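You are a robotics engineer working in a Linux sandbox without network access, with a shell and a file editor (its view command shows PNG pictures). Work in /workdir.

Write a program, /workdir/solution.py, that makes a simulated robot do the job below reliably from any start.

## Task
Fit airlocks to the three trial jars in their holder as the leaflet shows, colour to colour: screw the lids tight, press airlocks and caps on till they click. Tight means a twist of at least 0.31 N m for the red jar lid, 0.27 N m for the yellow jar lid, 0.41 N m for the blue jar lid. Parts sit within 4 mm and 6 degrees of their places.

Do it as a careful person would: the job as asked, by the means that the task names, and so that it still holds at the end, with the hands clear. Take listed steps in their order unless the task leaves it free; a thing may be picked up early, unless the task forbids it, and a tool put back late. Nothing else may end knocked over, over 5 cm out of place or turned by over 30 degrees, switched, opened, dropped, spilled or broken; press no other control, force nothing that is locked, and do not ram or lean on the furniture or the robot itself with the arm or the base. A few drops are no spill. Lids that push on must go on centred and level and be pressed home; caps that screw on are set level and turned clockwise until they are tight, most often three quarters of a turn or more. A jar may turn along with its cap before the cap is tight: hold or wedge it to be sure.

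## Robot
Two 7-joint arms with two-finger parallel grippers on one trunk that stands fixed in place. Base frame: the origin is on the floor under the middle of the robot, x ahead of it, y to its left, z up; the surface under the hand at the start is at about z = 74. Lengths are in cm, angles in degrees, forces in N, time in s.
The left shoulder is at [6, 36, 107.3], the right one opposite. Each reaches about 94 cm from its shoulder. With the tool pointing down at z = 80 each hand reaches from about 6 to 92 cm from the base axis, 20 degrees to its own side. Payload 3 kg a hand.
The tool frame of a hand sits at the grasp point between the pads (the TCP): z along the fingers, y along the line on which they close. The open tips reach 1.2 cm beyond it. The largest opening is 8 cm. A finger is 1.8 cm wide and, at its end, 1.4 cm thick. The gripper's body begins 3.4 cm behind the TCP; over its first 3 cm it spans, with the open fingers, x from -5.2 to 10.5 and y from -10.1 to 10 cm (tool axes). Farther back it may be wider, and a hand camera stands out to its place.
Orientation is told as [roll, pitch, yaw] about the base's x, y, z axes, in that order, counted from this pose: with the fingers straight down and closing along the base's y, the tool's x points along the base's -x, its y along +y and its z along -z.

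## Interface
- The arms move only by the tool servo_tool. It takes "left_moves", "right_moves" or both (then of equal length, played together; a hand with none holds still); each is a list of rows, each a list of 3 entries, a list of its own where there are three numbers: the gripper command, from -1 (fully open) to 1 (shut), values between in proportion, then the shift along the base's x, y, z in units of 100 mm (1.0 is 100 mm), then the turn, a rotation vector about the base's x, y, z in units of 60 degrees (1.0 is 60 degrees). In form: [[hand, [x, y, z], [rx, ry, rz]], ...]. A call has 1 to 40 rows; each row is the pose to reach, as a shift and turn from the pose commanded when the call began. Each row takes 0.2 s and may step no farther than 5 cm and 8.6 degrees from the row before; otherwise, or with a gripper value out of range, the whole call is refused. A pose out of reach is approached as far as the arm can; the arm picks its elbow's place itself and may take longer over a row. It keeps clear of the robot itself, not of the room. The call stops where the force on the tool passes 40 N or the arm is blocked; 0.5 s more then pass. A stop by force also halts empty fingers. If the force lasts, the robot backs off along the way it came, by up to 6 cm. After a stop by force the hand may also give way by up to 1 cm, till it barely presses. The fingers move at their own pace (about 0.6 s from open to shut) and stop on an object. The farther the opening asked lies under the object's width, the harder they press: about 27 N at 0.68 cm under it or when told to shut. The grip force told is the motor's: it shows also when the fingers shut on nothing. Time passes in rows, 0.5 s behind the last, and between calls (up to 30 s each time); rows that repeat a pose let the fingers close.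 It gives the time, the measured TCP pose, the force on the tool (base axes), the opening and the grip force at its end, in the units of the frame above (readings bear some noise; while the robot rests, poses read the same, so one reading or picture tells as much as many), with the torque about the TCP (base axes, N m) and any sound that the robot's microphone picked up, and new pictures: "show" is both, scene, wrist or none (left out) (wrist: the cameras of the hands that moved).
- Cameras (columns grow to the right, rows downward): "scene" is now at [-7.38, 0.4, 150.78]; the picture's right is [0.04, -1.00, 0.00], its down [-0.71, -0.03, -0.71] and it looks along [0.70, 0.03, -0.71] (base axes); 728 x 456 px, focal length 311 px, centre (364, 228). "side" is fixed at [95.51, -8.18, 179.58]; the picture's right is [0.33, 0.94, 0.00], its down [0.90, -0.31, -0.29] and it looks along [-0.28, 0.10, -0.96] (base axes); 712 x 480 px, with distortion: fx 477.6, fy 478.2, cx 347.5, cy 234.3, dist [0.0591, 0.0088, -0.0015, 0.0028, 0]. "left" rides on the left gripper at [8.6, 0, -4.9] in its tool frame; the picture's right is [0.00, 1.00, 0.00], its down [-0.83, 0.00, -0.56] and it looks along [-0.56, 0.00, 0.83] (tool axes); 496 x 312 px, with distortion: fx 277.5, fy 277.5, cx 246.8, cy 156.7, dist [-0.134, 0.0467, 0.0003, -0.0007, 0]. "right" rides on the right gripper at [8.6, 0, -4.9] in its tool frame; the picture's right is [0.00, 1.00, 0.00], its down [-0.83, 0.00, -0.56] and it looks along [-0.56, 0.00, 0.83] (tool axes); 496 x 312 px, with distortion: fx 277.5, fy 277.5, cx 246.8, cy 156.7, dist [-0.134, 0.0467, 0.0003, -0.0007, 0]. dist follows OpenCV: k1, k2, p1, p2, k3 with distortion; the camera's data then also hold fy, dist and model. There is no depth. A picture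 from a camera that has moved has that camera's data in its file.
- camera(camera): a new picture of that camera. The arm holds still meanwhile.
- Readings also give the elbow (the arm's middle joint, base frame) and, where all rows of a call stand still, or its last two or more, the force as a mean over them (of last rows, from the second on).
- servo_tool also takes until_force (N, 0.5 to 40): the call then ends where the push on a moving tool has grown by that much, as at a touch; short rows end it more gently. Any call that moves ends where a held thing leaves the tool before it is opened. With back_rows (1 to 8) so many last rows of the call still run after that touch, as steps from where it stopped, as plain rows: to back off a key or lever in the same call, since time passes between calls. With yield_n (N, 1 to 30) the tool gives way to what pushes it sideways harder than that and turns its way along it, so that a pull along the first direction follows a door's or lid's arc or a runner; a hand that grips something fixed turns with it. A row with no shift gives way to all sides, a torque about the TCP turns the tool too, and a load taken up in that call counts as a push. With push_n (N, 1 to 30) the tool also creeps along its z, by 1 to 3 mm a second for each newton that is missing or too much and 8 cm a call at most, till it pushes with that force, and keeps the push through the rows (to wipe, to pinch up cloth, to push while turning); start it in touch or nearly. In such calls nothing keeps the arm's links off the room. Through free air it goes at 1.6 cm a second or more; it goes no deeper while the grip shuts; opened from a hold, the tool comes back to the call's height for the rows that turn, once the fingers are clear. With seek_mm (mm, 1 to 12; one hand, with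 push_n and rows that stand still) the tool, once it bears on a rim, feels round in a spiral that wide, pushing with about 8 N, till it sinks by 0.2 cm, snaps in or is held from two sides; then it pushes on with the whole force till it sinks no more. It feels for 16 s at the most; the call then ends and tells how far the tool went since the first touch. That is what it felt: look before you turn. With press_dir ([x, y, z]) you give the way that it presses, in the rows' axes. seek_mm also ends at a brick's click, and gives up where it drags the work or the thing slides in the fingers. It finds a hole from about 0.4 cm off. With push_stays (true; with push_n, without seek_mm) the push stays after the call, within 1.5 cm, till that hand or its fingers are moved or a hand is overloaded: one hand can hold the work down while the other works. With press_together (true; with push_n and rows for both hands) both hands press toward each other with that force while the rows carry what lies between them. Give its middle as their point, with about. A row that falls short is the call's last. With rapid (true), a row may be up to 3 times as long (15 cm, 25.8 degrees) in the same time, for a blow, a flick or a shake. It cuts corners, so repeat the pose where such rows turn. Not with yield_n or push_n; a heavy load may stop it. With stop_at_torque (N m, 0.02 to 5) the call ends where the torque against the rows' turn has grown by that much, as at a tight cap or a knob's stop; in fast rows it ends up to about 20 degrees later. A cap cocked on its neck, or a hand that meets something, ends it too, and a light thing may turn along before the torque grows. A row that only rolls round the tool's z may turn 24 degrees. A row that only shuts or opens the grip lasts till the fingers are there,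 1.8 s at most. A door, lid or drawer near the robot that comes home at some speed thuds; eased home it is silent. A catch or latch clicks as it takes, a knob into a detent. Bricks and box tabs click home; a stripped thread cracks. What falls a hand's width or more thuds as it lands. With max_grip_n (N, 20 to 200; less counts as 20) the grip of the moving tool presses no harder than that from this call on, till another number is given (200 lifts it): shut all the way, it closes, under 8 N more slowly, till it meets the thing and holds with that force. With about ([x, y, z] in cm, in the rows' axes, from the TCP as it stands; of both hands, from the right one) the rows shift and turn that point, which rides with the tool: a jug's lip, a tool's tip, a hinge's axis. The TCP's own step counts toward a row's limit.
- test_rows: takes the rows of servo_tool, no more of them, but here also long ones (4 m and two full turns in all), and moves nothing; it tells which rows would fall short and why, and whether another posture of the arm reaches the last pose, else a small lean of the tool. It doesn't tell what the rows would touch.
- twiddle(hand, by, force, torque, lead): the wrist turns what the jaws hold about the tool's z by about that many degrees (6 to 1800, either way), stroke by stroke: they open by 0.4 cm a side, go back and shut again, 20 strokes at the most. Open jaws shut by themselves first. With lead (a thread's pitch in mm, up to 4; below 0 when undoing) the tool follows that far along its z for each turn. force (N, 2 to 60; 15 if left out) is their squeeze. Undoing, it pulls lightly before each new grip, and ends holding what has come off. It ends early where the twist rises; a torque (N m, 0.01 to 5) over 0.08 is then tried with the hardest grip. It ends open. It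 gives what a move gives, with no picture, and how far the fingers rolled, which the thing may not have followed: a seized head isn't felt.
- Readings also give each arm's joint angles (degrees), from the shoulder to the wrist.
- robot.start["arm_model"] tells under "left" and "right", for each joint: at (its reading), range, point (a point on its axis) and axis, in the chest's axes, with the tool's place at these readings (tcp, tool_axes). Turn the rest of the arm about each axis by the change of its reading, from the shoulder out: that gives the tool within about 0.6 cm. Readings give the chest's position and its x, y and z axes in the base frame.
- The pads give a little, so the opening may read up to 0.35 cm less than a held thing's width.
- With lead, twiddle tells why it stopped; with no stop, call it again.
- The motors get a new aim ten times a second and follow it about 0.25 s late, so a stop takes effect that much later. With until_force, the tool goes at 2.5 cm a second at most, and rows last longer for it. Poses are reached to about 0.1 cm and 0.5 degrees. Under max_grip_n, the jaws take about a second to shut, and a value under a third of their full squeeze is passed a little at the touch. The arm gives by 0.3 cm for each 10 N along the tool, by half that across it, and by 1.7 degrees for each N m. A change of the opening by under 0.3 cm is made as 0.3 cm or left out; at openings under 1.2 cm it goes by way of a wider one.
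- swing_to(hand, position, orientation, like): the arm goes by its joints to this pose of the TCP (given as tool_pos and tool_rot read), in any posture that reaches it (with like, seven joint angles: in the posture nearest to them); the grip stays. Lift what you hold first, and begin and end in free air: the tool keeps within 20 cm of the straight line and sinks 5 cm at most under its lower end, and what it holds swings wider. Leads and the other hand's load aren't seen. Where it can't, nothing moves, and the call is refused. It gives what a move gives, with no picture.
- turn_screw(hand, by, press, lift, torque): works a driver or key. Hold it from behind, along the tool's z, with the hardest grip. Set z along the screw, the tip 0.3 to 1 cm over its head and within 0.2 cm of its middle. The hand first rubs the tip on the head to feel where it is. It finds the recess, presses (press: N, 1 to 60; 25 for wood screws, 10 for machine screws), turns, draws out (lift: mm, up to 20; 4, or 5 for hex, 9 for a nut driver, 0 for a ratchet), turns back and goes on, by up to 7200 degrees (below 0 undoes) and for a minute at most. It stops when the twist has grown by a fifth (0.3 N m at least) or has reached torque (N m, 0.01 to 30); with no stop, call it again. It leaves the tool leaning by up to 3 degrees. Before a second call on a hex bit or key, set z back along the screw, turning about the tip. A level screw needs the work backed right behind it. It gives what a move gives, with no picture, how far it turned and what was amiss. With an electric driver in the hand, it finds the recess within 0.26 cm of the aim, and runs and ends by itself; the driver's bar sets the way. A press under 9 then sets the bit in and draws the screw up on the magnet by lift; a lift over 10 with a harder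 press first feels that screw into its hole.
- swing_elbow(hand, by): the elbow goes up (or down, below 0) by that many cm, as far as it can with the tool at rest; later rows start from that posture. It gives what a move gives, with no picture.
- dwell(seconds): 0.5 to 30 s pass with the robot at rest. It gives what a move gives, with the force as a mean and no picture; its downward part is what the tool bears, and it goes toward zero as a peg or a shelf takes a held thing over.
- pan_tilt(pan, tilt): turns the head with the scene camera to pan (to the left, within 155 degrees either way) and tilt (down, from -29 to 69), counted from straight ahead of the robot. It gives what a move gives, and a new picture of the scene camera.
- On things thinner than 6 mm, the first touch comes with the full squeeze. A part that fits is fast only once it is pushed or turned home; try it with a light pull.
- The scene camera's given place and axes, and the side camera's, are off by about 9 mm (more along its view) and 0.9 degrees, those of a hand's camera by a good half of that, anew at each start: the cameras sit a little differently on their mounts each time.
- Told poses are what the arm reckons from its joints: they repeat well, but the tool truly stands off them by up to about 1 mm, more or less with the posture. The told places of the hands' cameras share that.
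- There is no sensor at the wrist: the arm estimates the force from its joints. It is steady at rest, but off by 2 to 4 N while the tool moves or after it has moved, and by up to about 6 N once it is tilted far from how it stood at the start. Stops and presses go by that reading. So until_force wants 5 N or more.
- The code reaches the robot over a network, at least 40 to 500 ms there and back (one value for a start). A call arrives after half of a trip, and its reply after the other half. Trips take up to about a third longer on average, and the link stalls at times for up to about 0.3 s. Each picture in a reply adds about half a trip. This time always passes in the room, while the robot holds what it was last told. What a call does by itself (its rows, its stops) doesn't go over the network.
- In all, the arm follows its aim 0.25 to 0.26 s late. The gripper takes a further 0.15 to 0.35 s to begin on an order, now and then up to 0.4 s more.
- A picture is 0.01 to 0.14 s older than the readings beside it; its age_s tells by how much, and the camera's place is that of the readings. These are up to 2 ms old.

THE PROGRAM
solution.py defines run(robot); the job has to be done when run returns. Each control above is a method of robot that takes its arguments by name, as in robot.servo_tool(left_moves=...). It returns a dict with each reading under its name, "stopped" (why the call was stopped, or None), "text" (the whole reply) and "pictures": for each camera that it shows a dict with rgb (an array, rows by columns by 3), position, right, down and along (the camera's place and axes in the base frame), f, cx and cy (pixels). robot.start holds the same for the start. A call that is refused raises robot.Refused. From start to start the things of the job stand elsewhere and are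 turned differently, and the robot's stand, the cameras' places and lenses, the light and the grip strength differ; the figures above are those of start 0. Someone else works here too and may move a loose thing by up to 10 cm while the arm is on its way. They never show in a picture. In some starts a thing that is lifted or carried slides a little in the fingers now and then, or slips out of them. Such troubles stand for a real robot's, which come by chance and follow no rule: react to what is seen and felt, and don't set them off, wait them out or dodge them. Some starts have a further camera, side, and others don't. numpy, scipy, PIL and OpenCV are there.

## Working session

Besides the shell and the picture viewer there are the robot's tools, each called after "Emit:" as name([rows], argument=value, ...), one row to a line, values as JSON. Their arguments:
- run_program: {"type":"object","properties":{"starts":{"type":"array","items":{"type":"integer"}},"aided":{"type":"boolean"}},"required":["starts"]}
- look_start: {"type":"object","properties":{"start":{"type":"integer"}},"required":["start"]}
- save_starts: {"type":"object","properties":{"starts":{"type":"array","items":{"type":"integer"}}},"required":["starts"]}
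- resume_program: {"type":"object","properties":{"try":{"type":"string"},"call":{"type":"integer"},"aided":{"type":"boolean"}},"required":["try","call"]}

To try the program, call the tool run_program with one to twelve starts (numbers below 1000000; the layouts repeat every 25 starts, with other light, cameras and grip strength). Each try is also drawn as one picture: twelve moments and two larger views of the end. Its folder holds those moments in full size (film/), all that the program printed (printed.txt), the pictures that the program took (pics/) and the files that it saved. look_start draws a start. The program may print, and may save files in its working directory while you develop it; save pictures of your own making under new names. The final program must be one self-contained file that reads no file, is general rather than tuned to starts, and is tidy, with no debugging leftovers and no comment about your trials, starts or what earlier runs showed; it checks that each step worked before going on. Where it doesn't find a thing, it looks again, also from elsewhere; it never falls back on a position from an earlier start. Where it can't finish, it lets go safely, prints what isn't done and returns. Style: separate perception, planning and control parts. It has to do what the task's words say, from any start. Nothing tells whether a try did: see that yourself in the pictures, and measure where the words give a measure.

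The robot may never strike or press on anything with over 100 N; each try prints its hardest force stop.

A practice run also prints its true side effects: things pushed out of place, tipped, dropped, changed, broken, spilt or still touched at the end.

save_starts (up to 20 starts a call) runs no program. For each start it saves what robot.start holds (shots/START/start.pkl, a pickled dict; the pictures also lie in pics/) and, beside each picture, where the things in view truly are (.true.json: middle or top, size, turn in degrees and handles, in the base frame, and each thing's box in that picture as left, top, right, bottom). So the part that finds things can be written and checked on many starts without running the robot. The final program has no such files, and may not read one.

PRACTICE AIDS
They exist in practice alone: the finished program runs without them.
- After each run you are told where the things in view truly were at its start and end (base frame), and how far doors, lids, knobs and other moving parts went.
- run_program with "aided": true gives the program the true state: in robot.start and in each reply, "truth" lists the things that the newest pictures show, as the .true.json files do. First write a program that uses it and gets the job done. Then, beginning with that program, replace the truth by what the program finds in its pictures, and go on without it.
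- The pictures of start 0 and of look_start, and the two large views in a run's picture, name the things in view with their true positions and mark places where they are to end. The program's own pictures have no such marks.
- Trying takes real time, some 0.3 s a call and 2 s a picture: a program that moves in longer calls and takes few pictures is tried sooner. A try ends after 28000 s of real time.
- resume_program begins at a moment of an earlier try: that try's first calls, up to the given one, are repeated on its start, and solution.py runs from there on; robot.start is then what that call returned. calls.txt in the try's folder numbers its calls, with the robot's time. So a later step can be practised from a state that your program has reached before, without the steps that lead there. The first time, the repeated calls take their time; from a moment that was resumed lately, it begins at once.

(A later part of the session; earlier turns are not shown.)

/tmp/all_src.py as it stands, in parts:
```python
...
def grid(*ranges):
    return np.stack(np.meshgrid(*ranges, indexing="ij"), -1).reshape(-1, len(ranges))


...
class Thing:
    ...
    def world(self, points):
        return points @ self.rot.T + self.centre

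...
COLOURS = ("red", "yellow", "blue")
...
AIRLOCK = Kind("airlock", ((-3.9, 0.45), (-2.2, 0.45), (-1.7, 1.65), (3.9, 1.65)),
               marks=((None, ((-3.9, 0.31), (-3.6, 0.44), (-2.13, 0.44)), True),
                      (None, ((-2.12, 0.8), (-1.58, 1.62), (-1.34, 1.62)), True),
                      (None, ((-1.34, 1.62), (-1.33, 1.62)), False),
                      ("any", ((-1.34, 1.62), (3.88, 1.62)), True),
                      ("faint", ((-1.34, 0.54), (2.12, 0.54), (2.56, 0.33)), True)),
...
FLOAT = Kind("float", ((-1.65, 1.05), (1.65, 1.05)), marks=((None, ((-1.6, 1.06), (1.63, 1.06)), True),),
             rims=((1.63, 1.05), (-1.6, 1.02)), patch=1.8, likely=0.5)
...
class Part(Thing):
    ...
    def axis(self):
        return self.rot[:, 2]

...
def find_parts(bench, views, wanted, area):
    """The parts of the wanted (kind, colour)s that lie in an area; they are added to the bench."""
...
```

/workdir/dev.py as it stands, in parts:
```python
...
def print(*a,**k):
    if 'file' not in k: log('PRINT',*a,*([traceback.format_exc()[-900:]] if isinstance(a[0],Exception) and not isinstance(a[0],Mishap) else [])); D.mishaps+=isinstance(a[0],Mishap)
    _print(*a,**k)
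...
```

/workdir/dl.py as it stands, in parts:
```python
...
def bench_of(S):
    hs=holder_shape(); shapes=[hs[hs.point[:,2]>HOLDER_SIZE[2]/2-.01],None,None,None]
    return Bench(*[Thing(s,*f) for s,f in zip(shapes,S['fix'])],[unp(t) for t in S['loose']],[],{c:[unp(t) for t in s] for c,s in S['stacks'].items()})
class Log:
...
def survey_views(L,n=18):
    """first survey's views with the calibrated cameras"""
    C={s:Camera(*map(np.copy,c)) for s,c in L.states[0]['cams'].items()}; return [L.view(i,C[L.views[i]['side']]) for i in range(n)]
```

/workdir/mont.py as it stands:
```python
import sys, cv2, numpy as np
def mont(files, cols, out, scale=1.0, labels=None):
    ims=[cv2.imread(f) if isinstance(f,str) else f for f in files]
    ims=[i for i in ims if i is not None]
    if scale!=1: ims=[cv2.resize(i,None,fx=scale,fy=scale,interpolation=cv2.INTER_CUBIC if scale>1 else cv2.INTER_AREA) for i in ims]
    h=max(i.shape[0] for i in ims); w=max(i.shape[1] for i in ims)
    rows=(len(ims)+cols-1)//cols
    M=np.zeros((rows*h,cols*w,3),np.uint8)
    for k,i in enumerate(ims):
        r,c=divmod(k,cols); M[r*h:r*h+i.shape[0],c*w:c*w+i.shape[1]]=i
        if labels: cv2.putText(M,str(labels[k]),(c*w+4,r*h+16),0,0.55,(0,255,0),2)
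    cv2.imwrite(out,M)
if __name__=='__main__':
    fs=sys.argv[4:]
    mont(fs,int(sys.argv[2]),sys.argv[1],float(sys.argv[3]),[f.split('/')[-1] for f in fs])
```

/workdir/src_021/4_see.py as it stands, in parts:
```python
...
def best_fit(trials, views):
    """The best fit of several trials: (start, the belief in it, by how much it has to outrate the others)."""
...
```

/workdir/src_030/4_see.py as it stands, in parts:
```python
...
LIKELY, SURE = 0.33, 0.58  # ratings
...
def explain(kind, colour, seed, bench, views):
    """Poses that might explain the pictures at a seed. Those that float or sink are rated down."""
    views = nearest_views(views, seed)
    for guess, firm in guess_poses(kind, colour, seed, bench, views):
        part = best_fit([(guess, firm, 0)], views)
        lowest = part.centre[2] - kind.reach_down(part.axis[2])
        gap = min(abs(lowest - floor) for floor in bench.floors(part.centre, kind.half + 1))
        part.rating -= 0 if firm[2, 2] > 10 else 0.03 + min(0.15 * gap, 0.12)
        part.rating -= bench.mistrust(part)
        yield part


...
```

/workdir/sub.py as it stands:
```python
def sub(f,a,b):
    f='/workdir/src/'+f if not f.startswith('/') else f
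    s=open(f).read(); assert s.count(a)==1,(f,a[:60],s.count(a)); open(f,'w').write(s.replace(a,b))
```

```bash
cd /workdir && cat src/3_fit.py && cat t56.py t61.py
```

```text
# ======================================================================== perception: fitting shapes

@dataclass
class Match:
    """A thing's outline in one view, and where the picture's edges lie from it."""
    point: np.ndarray
    normal: np.ndarray
    offset: np.ndarray
    weight: np.ndarray
    pixel: np.ndarray  # cm to a pixel


def match_edges(thing, view, reach):
    _, point, normal, tone = thing.shape.outline(thing.centre, thing.rot[None], view.position)
    shown = view.shows(point) & ((tone != "faint") | (reach < 0.45))
    if shown.sum() < 6:
        return None
    point, normal, tone = point[shown], normal[shown], np.where(tone == "faint", "any", tone)[shown]
    pixel = view.depth(point) / view.focal[0]
    span = int(np.clip(2 * reach / pixel.mean(), 4, 120))
    steps = np.arange(-span - 4, span + 5) / 2
    start = view.project(point)
    at = start[:, None] + (view.project(point + normal * pixel[:, None]) - start)[:, None] * steps[:, None]
    rgb, inside = view.sample(view.smooth, at), np.zeros(at.shape[:2])
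    inside[tone == "any"] = -0.1 * steps
    for name in set(tone) - {"any"}:
        inside[tone == name] = view.sample(view.tones[name], at[tone == name])
    change = np.linalg.norm(rgb[:, 5:-3] - rgb[:, 3:-5], axis=2)
    gate = np.clip(inside[:, :-8] - inside[:, 8:], 0, 1) * view.sample(view.clear, at[:, 4:-4])
    rows, steps = np.arange(len(point)), steps[4:-4]
    best = np.argmax((change * np.sqrt(gate) * np.exp(-2 * (steps / span) ** 2))[:, 1:-1], 1) + 1
    for _ in range(2):
        best = np.clip(best + np.argmax([change[rows, best + k] for k in (-1, 0, 1)], 0) - 1, 1, len(steps) - 2)
    before, peak, after = (change[rows, best + k] for k in (-1, 0, 1))
    shift = np.clip(0.25 * (after - before) / np.maximum(2 * peak - before - after, 1e-6), -0.5, 0.5)
    weight = ramp(gate[rows, best], 0.04, 0.25) * ramp(peak, 0.008, 0.03)
    return Match(point, normal, (steps[best] + shift) * pixel, weight, pixel)


def belief(shift=5.0, tilt=30.0, axes=np.eye(3)):
    """How firmly a pose is held, from its doubt along and about the given axes."""
    firm = 1 / np.r_[np.broadcast_to(shift, 3), np.radians(np.broadcast_to(tilt, 3))]
    return firm[:, None] * np.kron(np.eye(2), axes.T)


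def fit(items, reaches, cameras=()):
    """Moves things, and cameras on their mounts, till the outlines lie on the pictures' edges.

    Each item is (thing, the views of it, the belief in its present pose).
    """
    things = [thing for thing, _, _ in items]
    starts = [(thing.centre, thing.rot) for thing in things]
    size = 6 * (len(things) + len(cameras))
    slot = {id(item): slice(6 * k, 6 * k + 6) for k, item in enumerate([*things, *cameras])}
    for reach in reaches:
        held, drift = np.zeros((size, size)), np.zeros(size)
        for (thing, _, firm), (centre, rot) in zip(items, starts):
            at = slot[id(thing)]
            held[at, at] = firm
            drift[at] = np.r_[thing.centre - centre, Rot.from_matrix(thing.rot @ rot.T).as_rotvec()]
        for camera in cameras:
            at = slot[id(camera)]
            held[at, at], drift[at] = belief(0.5, 0.5), camera.offset
        rows, offsets, weights, scales = [], [], [], []
        for thing, view in ((thing, view) for thing, views, _ in items for view in views):
            edges = match_edges(thing, view, reach)
            if edges is None:
                continue
            row = np.zeros((len(edges.point), size))
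            row[:, slot[id(thing)]] = np.c_[edges.normal, np.cross(edges.point - thing.centre, edges.normal)]
            if id(view.camera) in slot:
                lever = np.cross(edges.point - view.position, edges.normal)
                row[:, slot[id(view.camera)]] = -np.c_[edges.normal @ view.axes, lever @ view.axes]
            doubt = 0.03 + 0.6 * edges.pixel
            rows.append(row)
            offsets.append(edges.offset)
            weights.append(edges.weight * min(1, 30 / len(row)) / doubt ** 2)
            scales.append(np.maximum(doubt, reach / 4))
        if not rows:
            return
        rows, offsets, weights, scales = map(np.concatenate, (rows, offsets, weights, scales))
        step = np.zeros(size)
        for loose in (4, 2, 1, 1):
            robust = weights / (1 + ((offsets - rows @ step) / (loose * scales)) ** 2) ** 2
            step = np.linalg.solve((rows.T * robust) @ rows + held.T @ held,
                                   rows.T @ (robust * offsets) - held.T @ held @ drift)
        for thing in things:
            move = step[slot[id(thing)]]
            thing.centre, thing.rot = thing.centre + move[:3], Rot.from_rotvec(move[3:]).as_matrix() @ thing.rot
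        for camera in cameras:
            camera.offset = camera.offset + step[slot[id(camera)]]


def rate(thing, views):
    """The share of a thing's outline that lies on edges, in the views that show it best."""
    shares, counts = [], []
    for view in views:
        edges = match_edges(thing, view, 0.25)
        if edges is not None:
            near = np.exp(-0.5 * (edges.offset / (0.07 + 0.6 * edges.pixel)) ** 2)
            shares.append(np.mean(edges.weight * near))
            counts.append(len(near))
    if not shares:
        return 0.0
    weight = np.array(counts) * (0.2 + np.array(shares))
    return float(np.average(shares, weights=weight) * weight.sum() / (weight.sum() + 3))


def best_fit(trials, views):
    """The best fit of several trials: (start, the belief in it, by how much it has to outrate the others)."""
    fits = []
    for start, firm, handicap in trials:
        part = replace(start)
        fit([(part, views, firm)], (0.8, 0.7, 0.5, 0.4, 0.3, 0.25))
        part.rating = rate(part, views)
        fits.append((part.rating - handicap, part))
    return max(fits, key=lambda pair: pair[0])[1]


def vote(views, tone, points, window=0.0):
    """How much the surroundings of the points have a tone, over the views that show them; and their number."""
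    total, count = np.zeros(len(points)), np.zeros(len(points))
    for view in views:
        pixels = view.project(points)
        shown = view.sample(view.clear, pixels) > 0.5
        if shown.any():
            size = int(window * view.focal[0] / np.median(view.depth(points[shown]))) | 1
            total += shown * view.sample(cv2.blur(view.tones[tone] & view.clear, (size, size)), pixels)
            count += shown
    return total / (count + 0.3), count


def peaks(points, values, least, apart, count):
    """The points with the highest values, no two of them close together."""
    found, values = [], values.copy()
    while len(found) < count and len(values) and values.max() > least:
        found.append(points[values.argmax()])
        values[np.linalg.norm(points - found[-1], axis=1) < apart] = -np.inf
    return found


def contrast(shape, rots, centres, views, gap):
    """For each centre and rotation, how much more of its tone lies just inside the outline than outside."""
    middle = centres.mean(0)
    total, count = np.zeros((len(centres), len(rots))), np.full(len(rots), 8.0)
    for view in views:
        which, point, normal, tone = shape.outline(middle, rots, view.position)
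        shown = view.shows(point) & (tone != "faint")
        shifts = np.float32(view.project(centres) - view.project(middle))[:, None]
        count += np.bincount(which[shown], minlength=len(rots))
        for name in set(tone[shown]):
            use = shown & (tone == name)
            image = view.smooth if name == "any" else view.tones[name]
            inside, outside = (view.sample(image, shifts + np.float32(view.project(point[use] + side * normal[use])))
                               for side in (-gap, gap))
            gain = 0.5 * ramp(np.abs(inside - outside).sum(-1), 0.03, 0.2) if name == "any" else inside - outside
            present, first = np.unique(which[use], return_index=True)
            total[:, present] += np.add.reduceat(gain, first, axis=1)
    return total / count


from dl import *
import time
L=Log('029_start245'); S=L.states[0]; B=bench_of(S); V=survey_views(L)
B.loose=[p for p in B.loose if p.kind not in (FLOAT,) and p.kind is not AIRLOCK]
area=B.holder.world(grid(np.arange(-34,38,.6),np.arange(-66,66,.6),[0]))[:,:2]
P=np.array([68.7,-23.7,78.2]); W=nearest_views(V,P)
for tl in (35,45,55,65):
    p=best_fit([(Part.at(AIRLOCK,'red',P,turn(Y,-tl)@UP),belief(1,15),0)],W); print(tl,p.rating,p.centre,p.axis,p.along(-1.9))
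_e=explain
def explain(kind,colour,seed,bench,views):
    r=list(_e(kind,colour,seed,bench,views)); print('seed',seed,[(round(p.rating,2),p.axis.round(1).tolist()) for p in r] if np.linalg.norm(seed-P)<6 else max(p.rating for p in r)); return r
import dl; dl.explain=explain
t=time.time(); C=candidates(B,V,AIRLOCK,'red',1,area); print(time.time()-t)
from dl import *
import time
for run in sys.argv[1:]:
    L=Log(run); S=L.states[0]; B=bench_of(S); V=survey_views(L); old=B.loose; B.loose=[]
    area=B.holder.world(grid(np.arange(-34,38,.6),np.arange(-66,66,.6),[0]))[:,:2]
    F=find_parts(B,V,[(k,'white' if k is FLOAT else c) for k in SEATS for c in COLOURS],area)
    print(run,len(F),*[f"{p.kind.name[0]}{p.rating:.2f}"+(f"(!{d:.1f})" if (d:=min(np.linalg.norm(p.centre-o.centre) for o in old if o.kind is p.kind))>.4 else '') for p in F])
```

```bash
cd /workdir && export OMP_NUM_THREADS=1 OPENBLAS_NUM_THREADS=1 && cat sub.py build.sh && python - <<'E'
from sub import sub
sub('4_see.py','''        part = best_fit([(guess, firm, 0)], views)
        lowest =''','''        part = best_fit([(guess, firm, 0)], views)
        while LIKELY <= part.rating < SURE and (again := best_fit([(part, firm, 0)], views)).rating > part.rating + 0.015:
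            part = again
        lowest =''')
E
./build.sh dev && timeout 500 python t56.py 2>&1 | tail -20
```

```text
def sub(f,a,b):
    f='/workdir/src/'+f if not f.startswith('/') else f
    s=open(f).read(); assert s.count(a)==1,(f,a[:60],s.count(a)); open(f,'w').write(s.replace(a,b))
#!/bin/bash
# build.sh [dev [extra.py]]
cd /workdir; cat src/*.py > solution.py
[ "$1" = dev ] && cat dev.py >> solution.py
[ -n "$2" ] && cat $2 >> solution.py
python3 -m py_compile solution.py && wc -l solution.py
2271 solution.py
35 0.5968966675544072 [ 68.7  -23.69  78.12] [-0.64  0.08  0.76] [ 69.91 -23.85  76.66]
45 0.6034250992639977 [ 68.7  -23.7   78.11] [-0.64  0.08  0.77] [ 69.92 -23.85  76.66]
55 0.6000302584853551 [ 68.7  -23.69  78.12] [-0.64  0.08  0.76] [ 69.92 -23.85  76.67]
65 0.6018871019234736 [ 68.7  -23.7   78.12] [-0.64  0.08  0.76] [ 69.92 -23.86  76.67]
seed [ 70.59 -23.59  75.6 ] [(0.38, [-1.0, -0.1, 0.0]), (0.3, [-0.0, 0.0, 1.0]), (np.float64(0.35), [-0.9, 0.2, 0.4]), (np.float64(0.27), [-0.3, -0.8, 0.5]), (np.float64(0.22), [0.6, 0.7, 0.4])]
seed [ 69.99 -21.79  77.4 ] [(0.38, [-1.0, -0.2, 0.0]), (0.3, [0.0, 0.0, 1.0]), (np.float64(0.33), [-1.0, -0.1, 0.0]), (np.float64(0.55), [-0.6, 0.1, 0.8]), (0.19, [-0.7, 0.6, -0.2])]
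seed [90.94 51.43 75.6 ] 0.4130157014168362
seed [ 68.79 -25.99  77.4 ] [(0.39, [-0.6, 0.8, -0.0]), (np.float64(0.53), [-0.6, 0.1, 0.8]), (0.27, [-0.6, 0.8, 0.2]), (np.float64(0.27), [-0.0, 1.0, 0.1])]
seed [88.54 49.63 77.4 ] 0.32325947360259877
seed [ 69.99 -27.79  75.6 ] [(0.36, [-0.7, 0.7, 0.0]), (0.25, [-0.0, -0.0, 1.0]), (0.26, [-0.3, 0.8, 0.6]), (np.float64(0.24), [-0.4, 0.4, 0.8]), (0.2, [-0.7, 0.4, 0.5])]
seed [81.33 58.62 75.6 ] 0.35364127042182264
seed [80.13 56.82 77.4 ] 0.3717080981040914
19.512599229812622
```

```bash
cd /workdir && export OMP_NUM_THREADS=1 OPENBLAS_NUM_THREADS=1 && python - <<'E'
from sub import sub
sub('4_see.py','''        part = best_fit([(guess, firm, 0)], views)
        while LIKELY <= part.rating < SURE and (again := best_fit([(part, firm, 0)], views)).rating > part.rating + 0.015:
            part = again
''','''        part, before = best_fit([(guess, firm, 0)], views), LIKELY - 0.015
        while before + 0.015 < part.rating < SURE:  # a fit that is still gaining goes on
            part, before = best_fit([(part, firm, 0)], views), part.rating
''')
E
./build.sh dev && awk 'length>120' src/*.py; (timeout 560 python t61.py 029_start245 029_start246 029_start247 > /tmp/a.txt 2>&1 &) ; timeout 560 python t61.py 029_start248 029_start249 029_start252 2>&1 | tail; sleep 5; cat /tmp/a.txt
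```

```text
2271 solution.py
029_start248 15 c0.92 c0.88 c0.79 l0.94 l0.89 l0.87 j0.74 j0.73 j0.69 a0.72 a0.56 a0.50 f0.87 f0.83 f0.82
029_start249 15 c0.90 c0.89 c0.89 l0.92 l0.85 l0.84 j0.73 j0.70 j0.70 a0.75 a0.75 a0.75 f0.88 f0.81 f0.71
029_start252 15 c0.93 c0.89 c0.89 l0.94 l0.92 l0.90 j0.79 j0.77 j0.76 a0.70 a0.67 a0.59 f0.87 f0.74 f0.74
029_start245 15 c0.90 c0.89 c0.88 l0.92 l0.90 l0.90 j0.76 j0.73 j0.71 a0.73 a0.52 a0.41 f0.82 f0.77 f0.66
029_start246 15 c0.85 c0.81 c0.77 l0.86 l0.84 l0.78 j0.71 j0.67 j0.67 a0.64 a0.55 a0.55 f0.82 f0.73 f0.73
029_start247 15 c0.91 c0.88 c0.82 l0.94 l0.91 l0.89 j0.78 j0.78 j0.74 a0.70 a0.65 a0.54 f0.92 f0.86 f0.85
029_start248 15 c0.92 c0.88 c0.79 l0.94 l0.89 l0.87 j0.74 j0.73 j0.69 a0.72 a0.55 a0.49 f0.87 f0.83 f0.82
```

```bash
cd /workdir && export OMP_NUM_THREADS=1 OPENBLAS_NUM_THREADS=1 && timeout 500 python t56.py 2>&1 | tail -10; cat > t62.py <<'E'
from dl import *
L=Log('029_start245'); S=L.states[0]; B=bench_of(S); V=survey_views(L)
print([ (str(p),p.centre.round(1),round(p.rating,2)) for p in B.loose if p.kind is AIRLOCK])
B.loose=[p for p in B.loose if p.kind not in (FLOAT,) and p.kind is not AIRLOCK]
area=B.holder.world(grid(np.arange(-34,38,.6),np.arange(-66,66,.6),[0]))[:,:2]
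F=find_parts(B,V,[(AIRLOCK,c) for c in COLOURS],area)
print([ (str(p),p.centre.round(1),p.axis.round(2),round(p.rating,2)) for p in F])
E
timeout 300 python t62.py
```

```text
65 0.6018871019234736 [ 68.7  -23.7   78.12] [-0.64  0.08  0.76] [ 69.92 -23.86  76.67]
seed [ 70.59 -23.59  75.6 ] [(0.37, [-1.0, -0.1, 0.0]), (0.3, [-0.0, 0.0, 1.0]), (np.float64(0.36), [-0.9, 0.2, 0.4]), (np.float64(0.27), [-0.3, -0.8, 0.5]), (np.float64(0.22), [0.6, 0.7, 0.4])]
seed [ 69.99 -21.79  77.4 ] [(0.37, [-1.0, -0.1, 0.0]), (0.3, [0.0, 0.0, 1.0]), (np.float64(0.34), [-1.0, -0.0, 0.1]), (np.float64(0.55), [-0.6, 0.1, 0.8]), (0.2, [-0.7, 0.6, -0.2])]
seed [90.94 51.43 75.6 ] 0.4094371006303558
seed [ 68.79 -25.99  77.4 ] [(0.4, [-0.6, 0.8, -0.0]), (np.float64(0.53), [-0.6, 0.1, 0.8]), (0.26, [-0.6, 0.8, 0.2]), (np.float64(0.27), [-0.0, 1.0, 0.1])]
seed [88.54 49.63 77.4 ] 0.3144516309800246
seed [ 69.99 -27.79  75.6 ] [(0.36, [-0.7, 0.7, 0.0]), (0.25, [-0.0, -0.0, 1.0]), (0.26, [-0.4, 0.7, 0.6]), (np.float64(0.26), [-0.4, 0.5, 0.8]), (0.19, [-0.7, 0.4, 0.6])]
seed [81.33 58.62 75.6 ] 0.3547858892836807
seed [80.13 56.82 77.4 ] 0.36678883686855446
18.816800594329834
[('blue airlock', array([ 65.6, -16.9,  76.6]), 0.73), ('yellow airlock', array([ 65.9, -23.6,  76.7]), 0.52), ('red airlock', array([89.1, 50.9, 75.7]), 0.41)]
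[('blue airlock', array([ 65.6, -16.9,  76.6]), array([ 0.04, -1.  , -0.  ]), 0.73), ('red airlock', array([ 68.7, -23.7,  78.1]), array([-0.64,  0.08,  0.77]), np.float64(0.55)), ('yellow airlock', array([ 65.9, -23.6,  76.7]), array([ 0.13, -0.99,  0.  ]), 0.51)]
```

```bash
cd /workdir && cat /tmp/a.txt; ps aux | grep t61 | head -3
```

```text
029_start245 15 c0.90 c0.89 c0.88 l0.92 l0.90 l0.90 j0.76 j0.73 j0.71 a0.73 a0.55(!3.2) a0.51 f0.82 f0.77 f0.66
029_start246 15 c0.85 c0.81 c0.77 l0.86 l0.84 l0.78 j0.71 j0.67 j0.67 a0.64 a0.56 a0.54 f0.82 f0.73 f0.73
029_start247 15 c0.91 c0.88 c0.82 l0.94 l0.91 l0.89 j0.78 j0.78 j0.74 a0.70 a0.65 a0.55 f0.92 f0.86 f0.85
art248 15 c0.92 c0.88 c0.79 l0.94 l0.89 l0.87 j0.74 j0.73 j0.69 a0.72 a0.55 a0.49 f0.87 f0.83 f0.82
agent    12522  0.0  0.0   4320  2652 ?        S    00:32   0:00 grep t61
```

```bash
cd /workdir && rm -rf src_030 && cp -r src src_030 && ./build.sh dev && cat dev.py | head -60
```

```text
2271 solution.py


# ---------------------------------------------------------------- DEV ONLY
import pickle, time, traceback, sys
np.set_printoptions(suppress=True, linewidth=220, precision=2)
class D:
    f=None; truth={}; floats=[]; recs=[]; n=0; t=0; t0=time.time(); c0=time.process_time(); job=None; views=[]; depth=0; mishaps=0
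WALL,MISHAPS=62,6
class Enough(BaseException): pass
def log(*a):
    if D.f is None: D.f=open('dev.txt','w')
    print(f'[{D.n} {D.t:.0f}s w{time.time()-D.t0:.0f}]',*a,file=D.f,flush=True)
_print=print
def print(*a,**k):
    if 'file' not in k: log('PRINT',*a,*([traceback.format_exc()[-900:]] if isinstance(a[0],Exception) and not isinstance(a[0],Mishap) else [])); D.mishaps+=isinstance(a[0],Mishap)
    _print(*a,**k)
NAMES={'jar':'%s trial jar','lid':'%s jar lid','airlock':'%s airlock','cap':'%s airlock cap'}
def note_truth(o):
    T=o.get('truth')
    if not T: return
    fl=[t for t in T if 'float' in t['name']]
    D.floats=fl+[t for t in D.floats if all(np.linalg.norm(np.subtract(t['centre'],u['centre']))>1.5 for u in fl)][:max(0,6-len(fl))]
    for t in T: t['n']=D.n; D.truth[t['name']]=t
def tru(p):
    if p.kind is FLOAT: return min(D.floats,key=lambda t:np.linalg.norm(t['centre']-p.centre)+.001*(D.n-t['n']),default=None)
    return D.truth.get(NAMES[p.kind.name]%p.colour)
def desc(p):
    t=tru(p); s=f'{p} r{p.rating:.2f} at {p.centre} t{angle_between(p.axis,UP):.1f}'
    return s+(f' ERR{p.centre-t["centre"]} t{t["tilt"]}'+('' if t['n']==D.n else f' (old {t["n"]})') if t else '')
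_call=Link.call
def call(self,control,**a):
    if time.time()-D.t0>WALL*60 or D.mishaps>MISHAPS: raise Enough
    try: o=_call(self,control,**a)
    except Mishap as e: log('REFUSED',e,{k:np.round(v) for k,v in a.items() if k in('like','position')},a.get('hand'),self.reading.get(f"{a.get('hand')}_joint angles"),self.reading['left_tool_pos'],self.reading['right_tool_pos']); raise
    D.n+=1; D.t=o.get('time_s',D.t); note_truth(o)
    if o.get('heard'): log('heard',o['heard'])
    if o.get('stopped') and 'as was asked' not in o['stopped']: log('stopped',control,o['stopped'][:160])
    if control=='swing_to':
        e=np.abs(np.array(o[a['hand']+'_joint angles'])-a['like'])
        if e.max()>12: log('swing posture differs',np.round(a['like']),o[a['hand']+'_joint angles'])
    return o
Link.call=call
def pack(v):
    return dict(png=cv2.imencode('.png',v.rgb)[1],cam=(v.camera.offset.copy(),v.camera.cast.copy()),tool=v.tool,opening=v.opening,
                g={k:getattr(v,k) for k in('told_position','told_axes','focal','middle','dist')})
def pp(p): return (p.kind.name,p.colour,p.centre.copy(),p.rot.copy(),p.rating)
_look=Arm.look
def look(self):
    v=_look(self); v.idx=len(D.views); D.views.append(dict(pack(v),side=self.side,n=D.n,truth=self.link.reading.get('truth'))); return v
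Arm.look=look
def wrap(name,after,owner=None):
    g=globals(); f=getattr(owner,name) if owner else g[name]
    def w(*a,**k):
        c=time.process_time(); r=f(*a,**k)
        try: after(r,time.process_time()-c,*a,**k)
        except Exception: log('DEVERR',traceback.format_exc()[-300:])
        return r
    setattr(owner,name,w) if owner else g.__setitem__(name,w)
def rec(tag,prior,r,v): D.recs.append((tag,pp(prior),pp(r),v.idx))
wrap('see_resting',lambda r,c,p,v:(rec('rest',p,r,v),log(f' rest v{v.idx}',desc(r),'moved',r.centre-p.centre,f'{angle_between(r.axis,p.axis):.0f}')))
```

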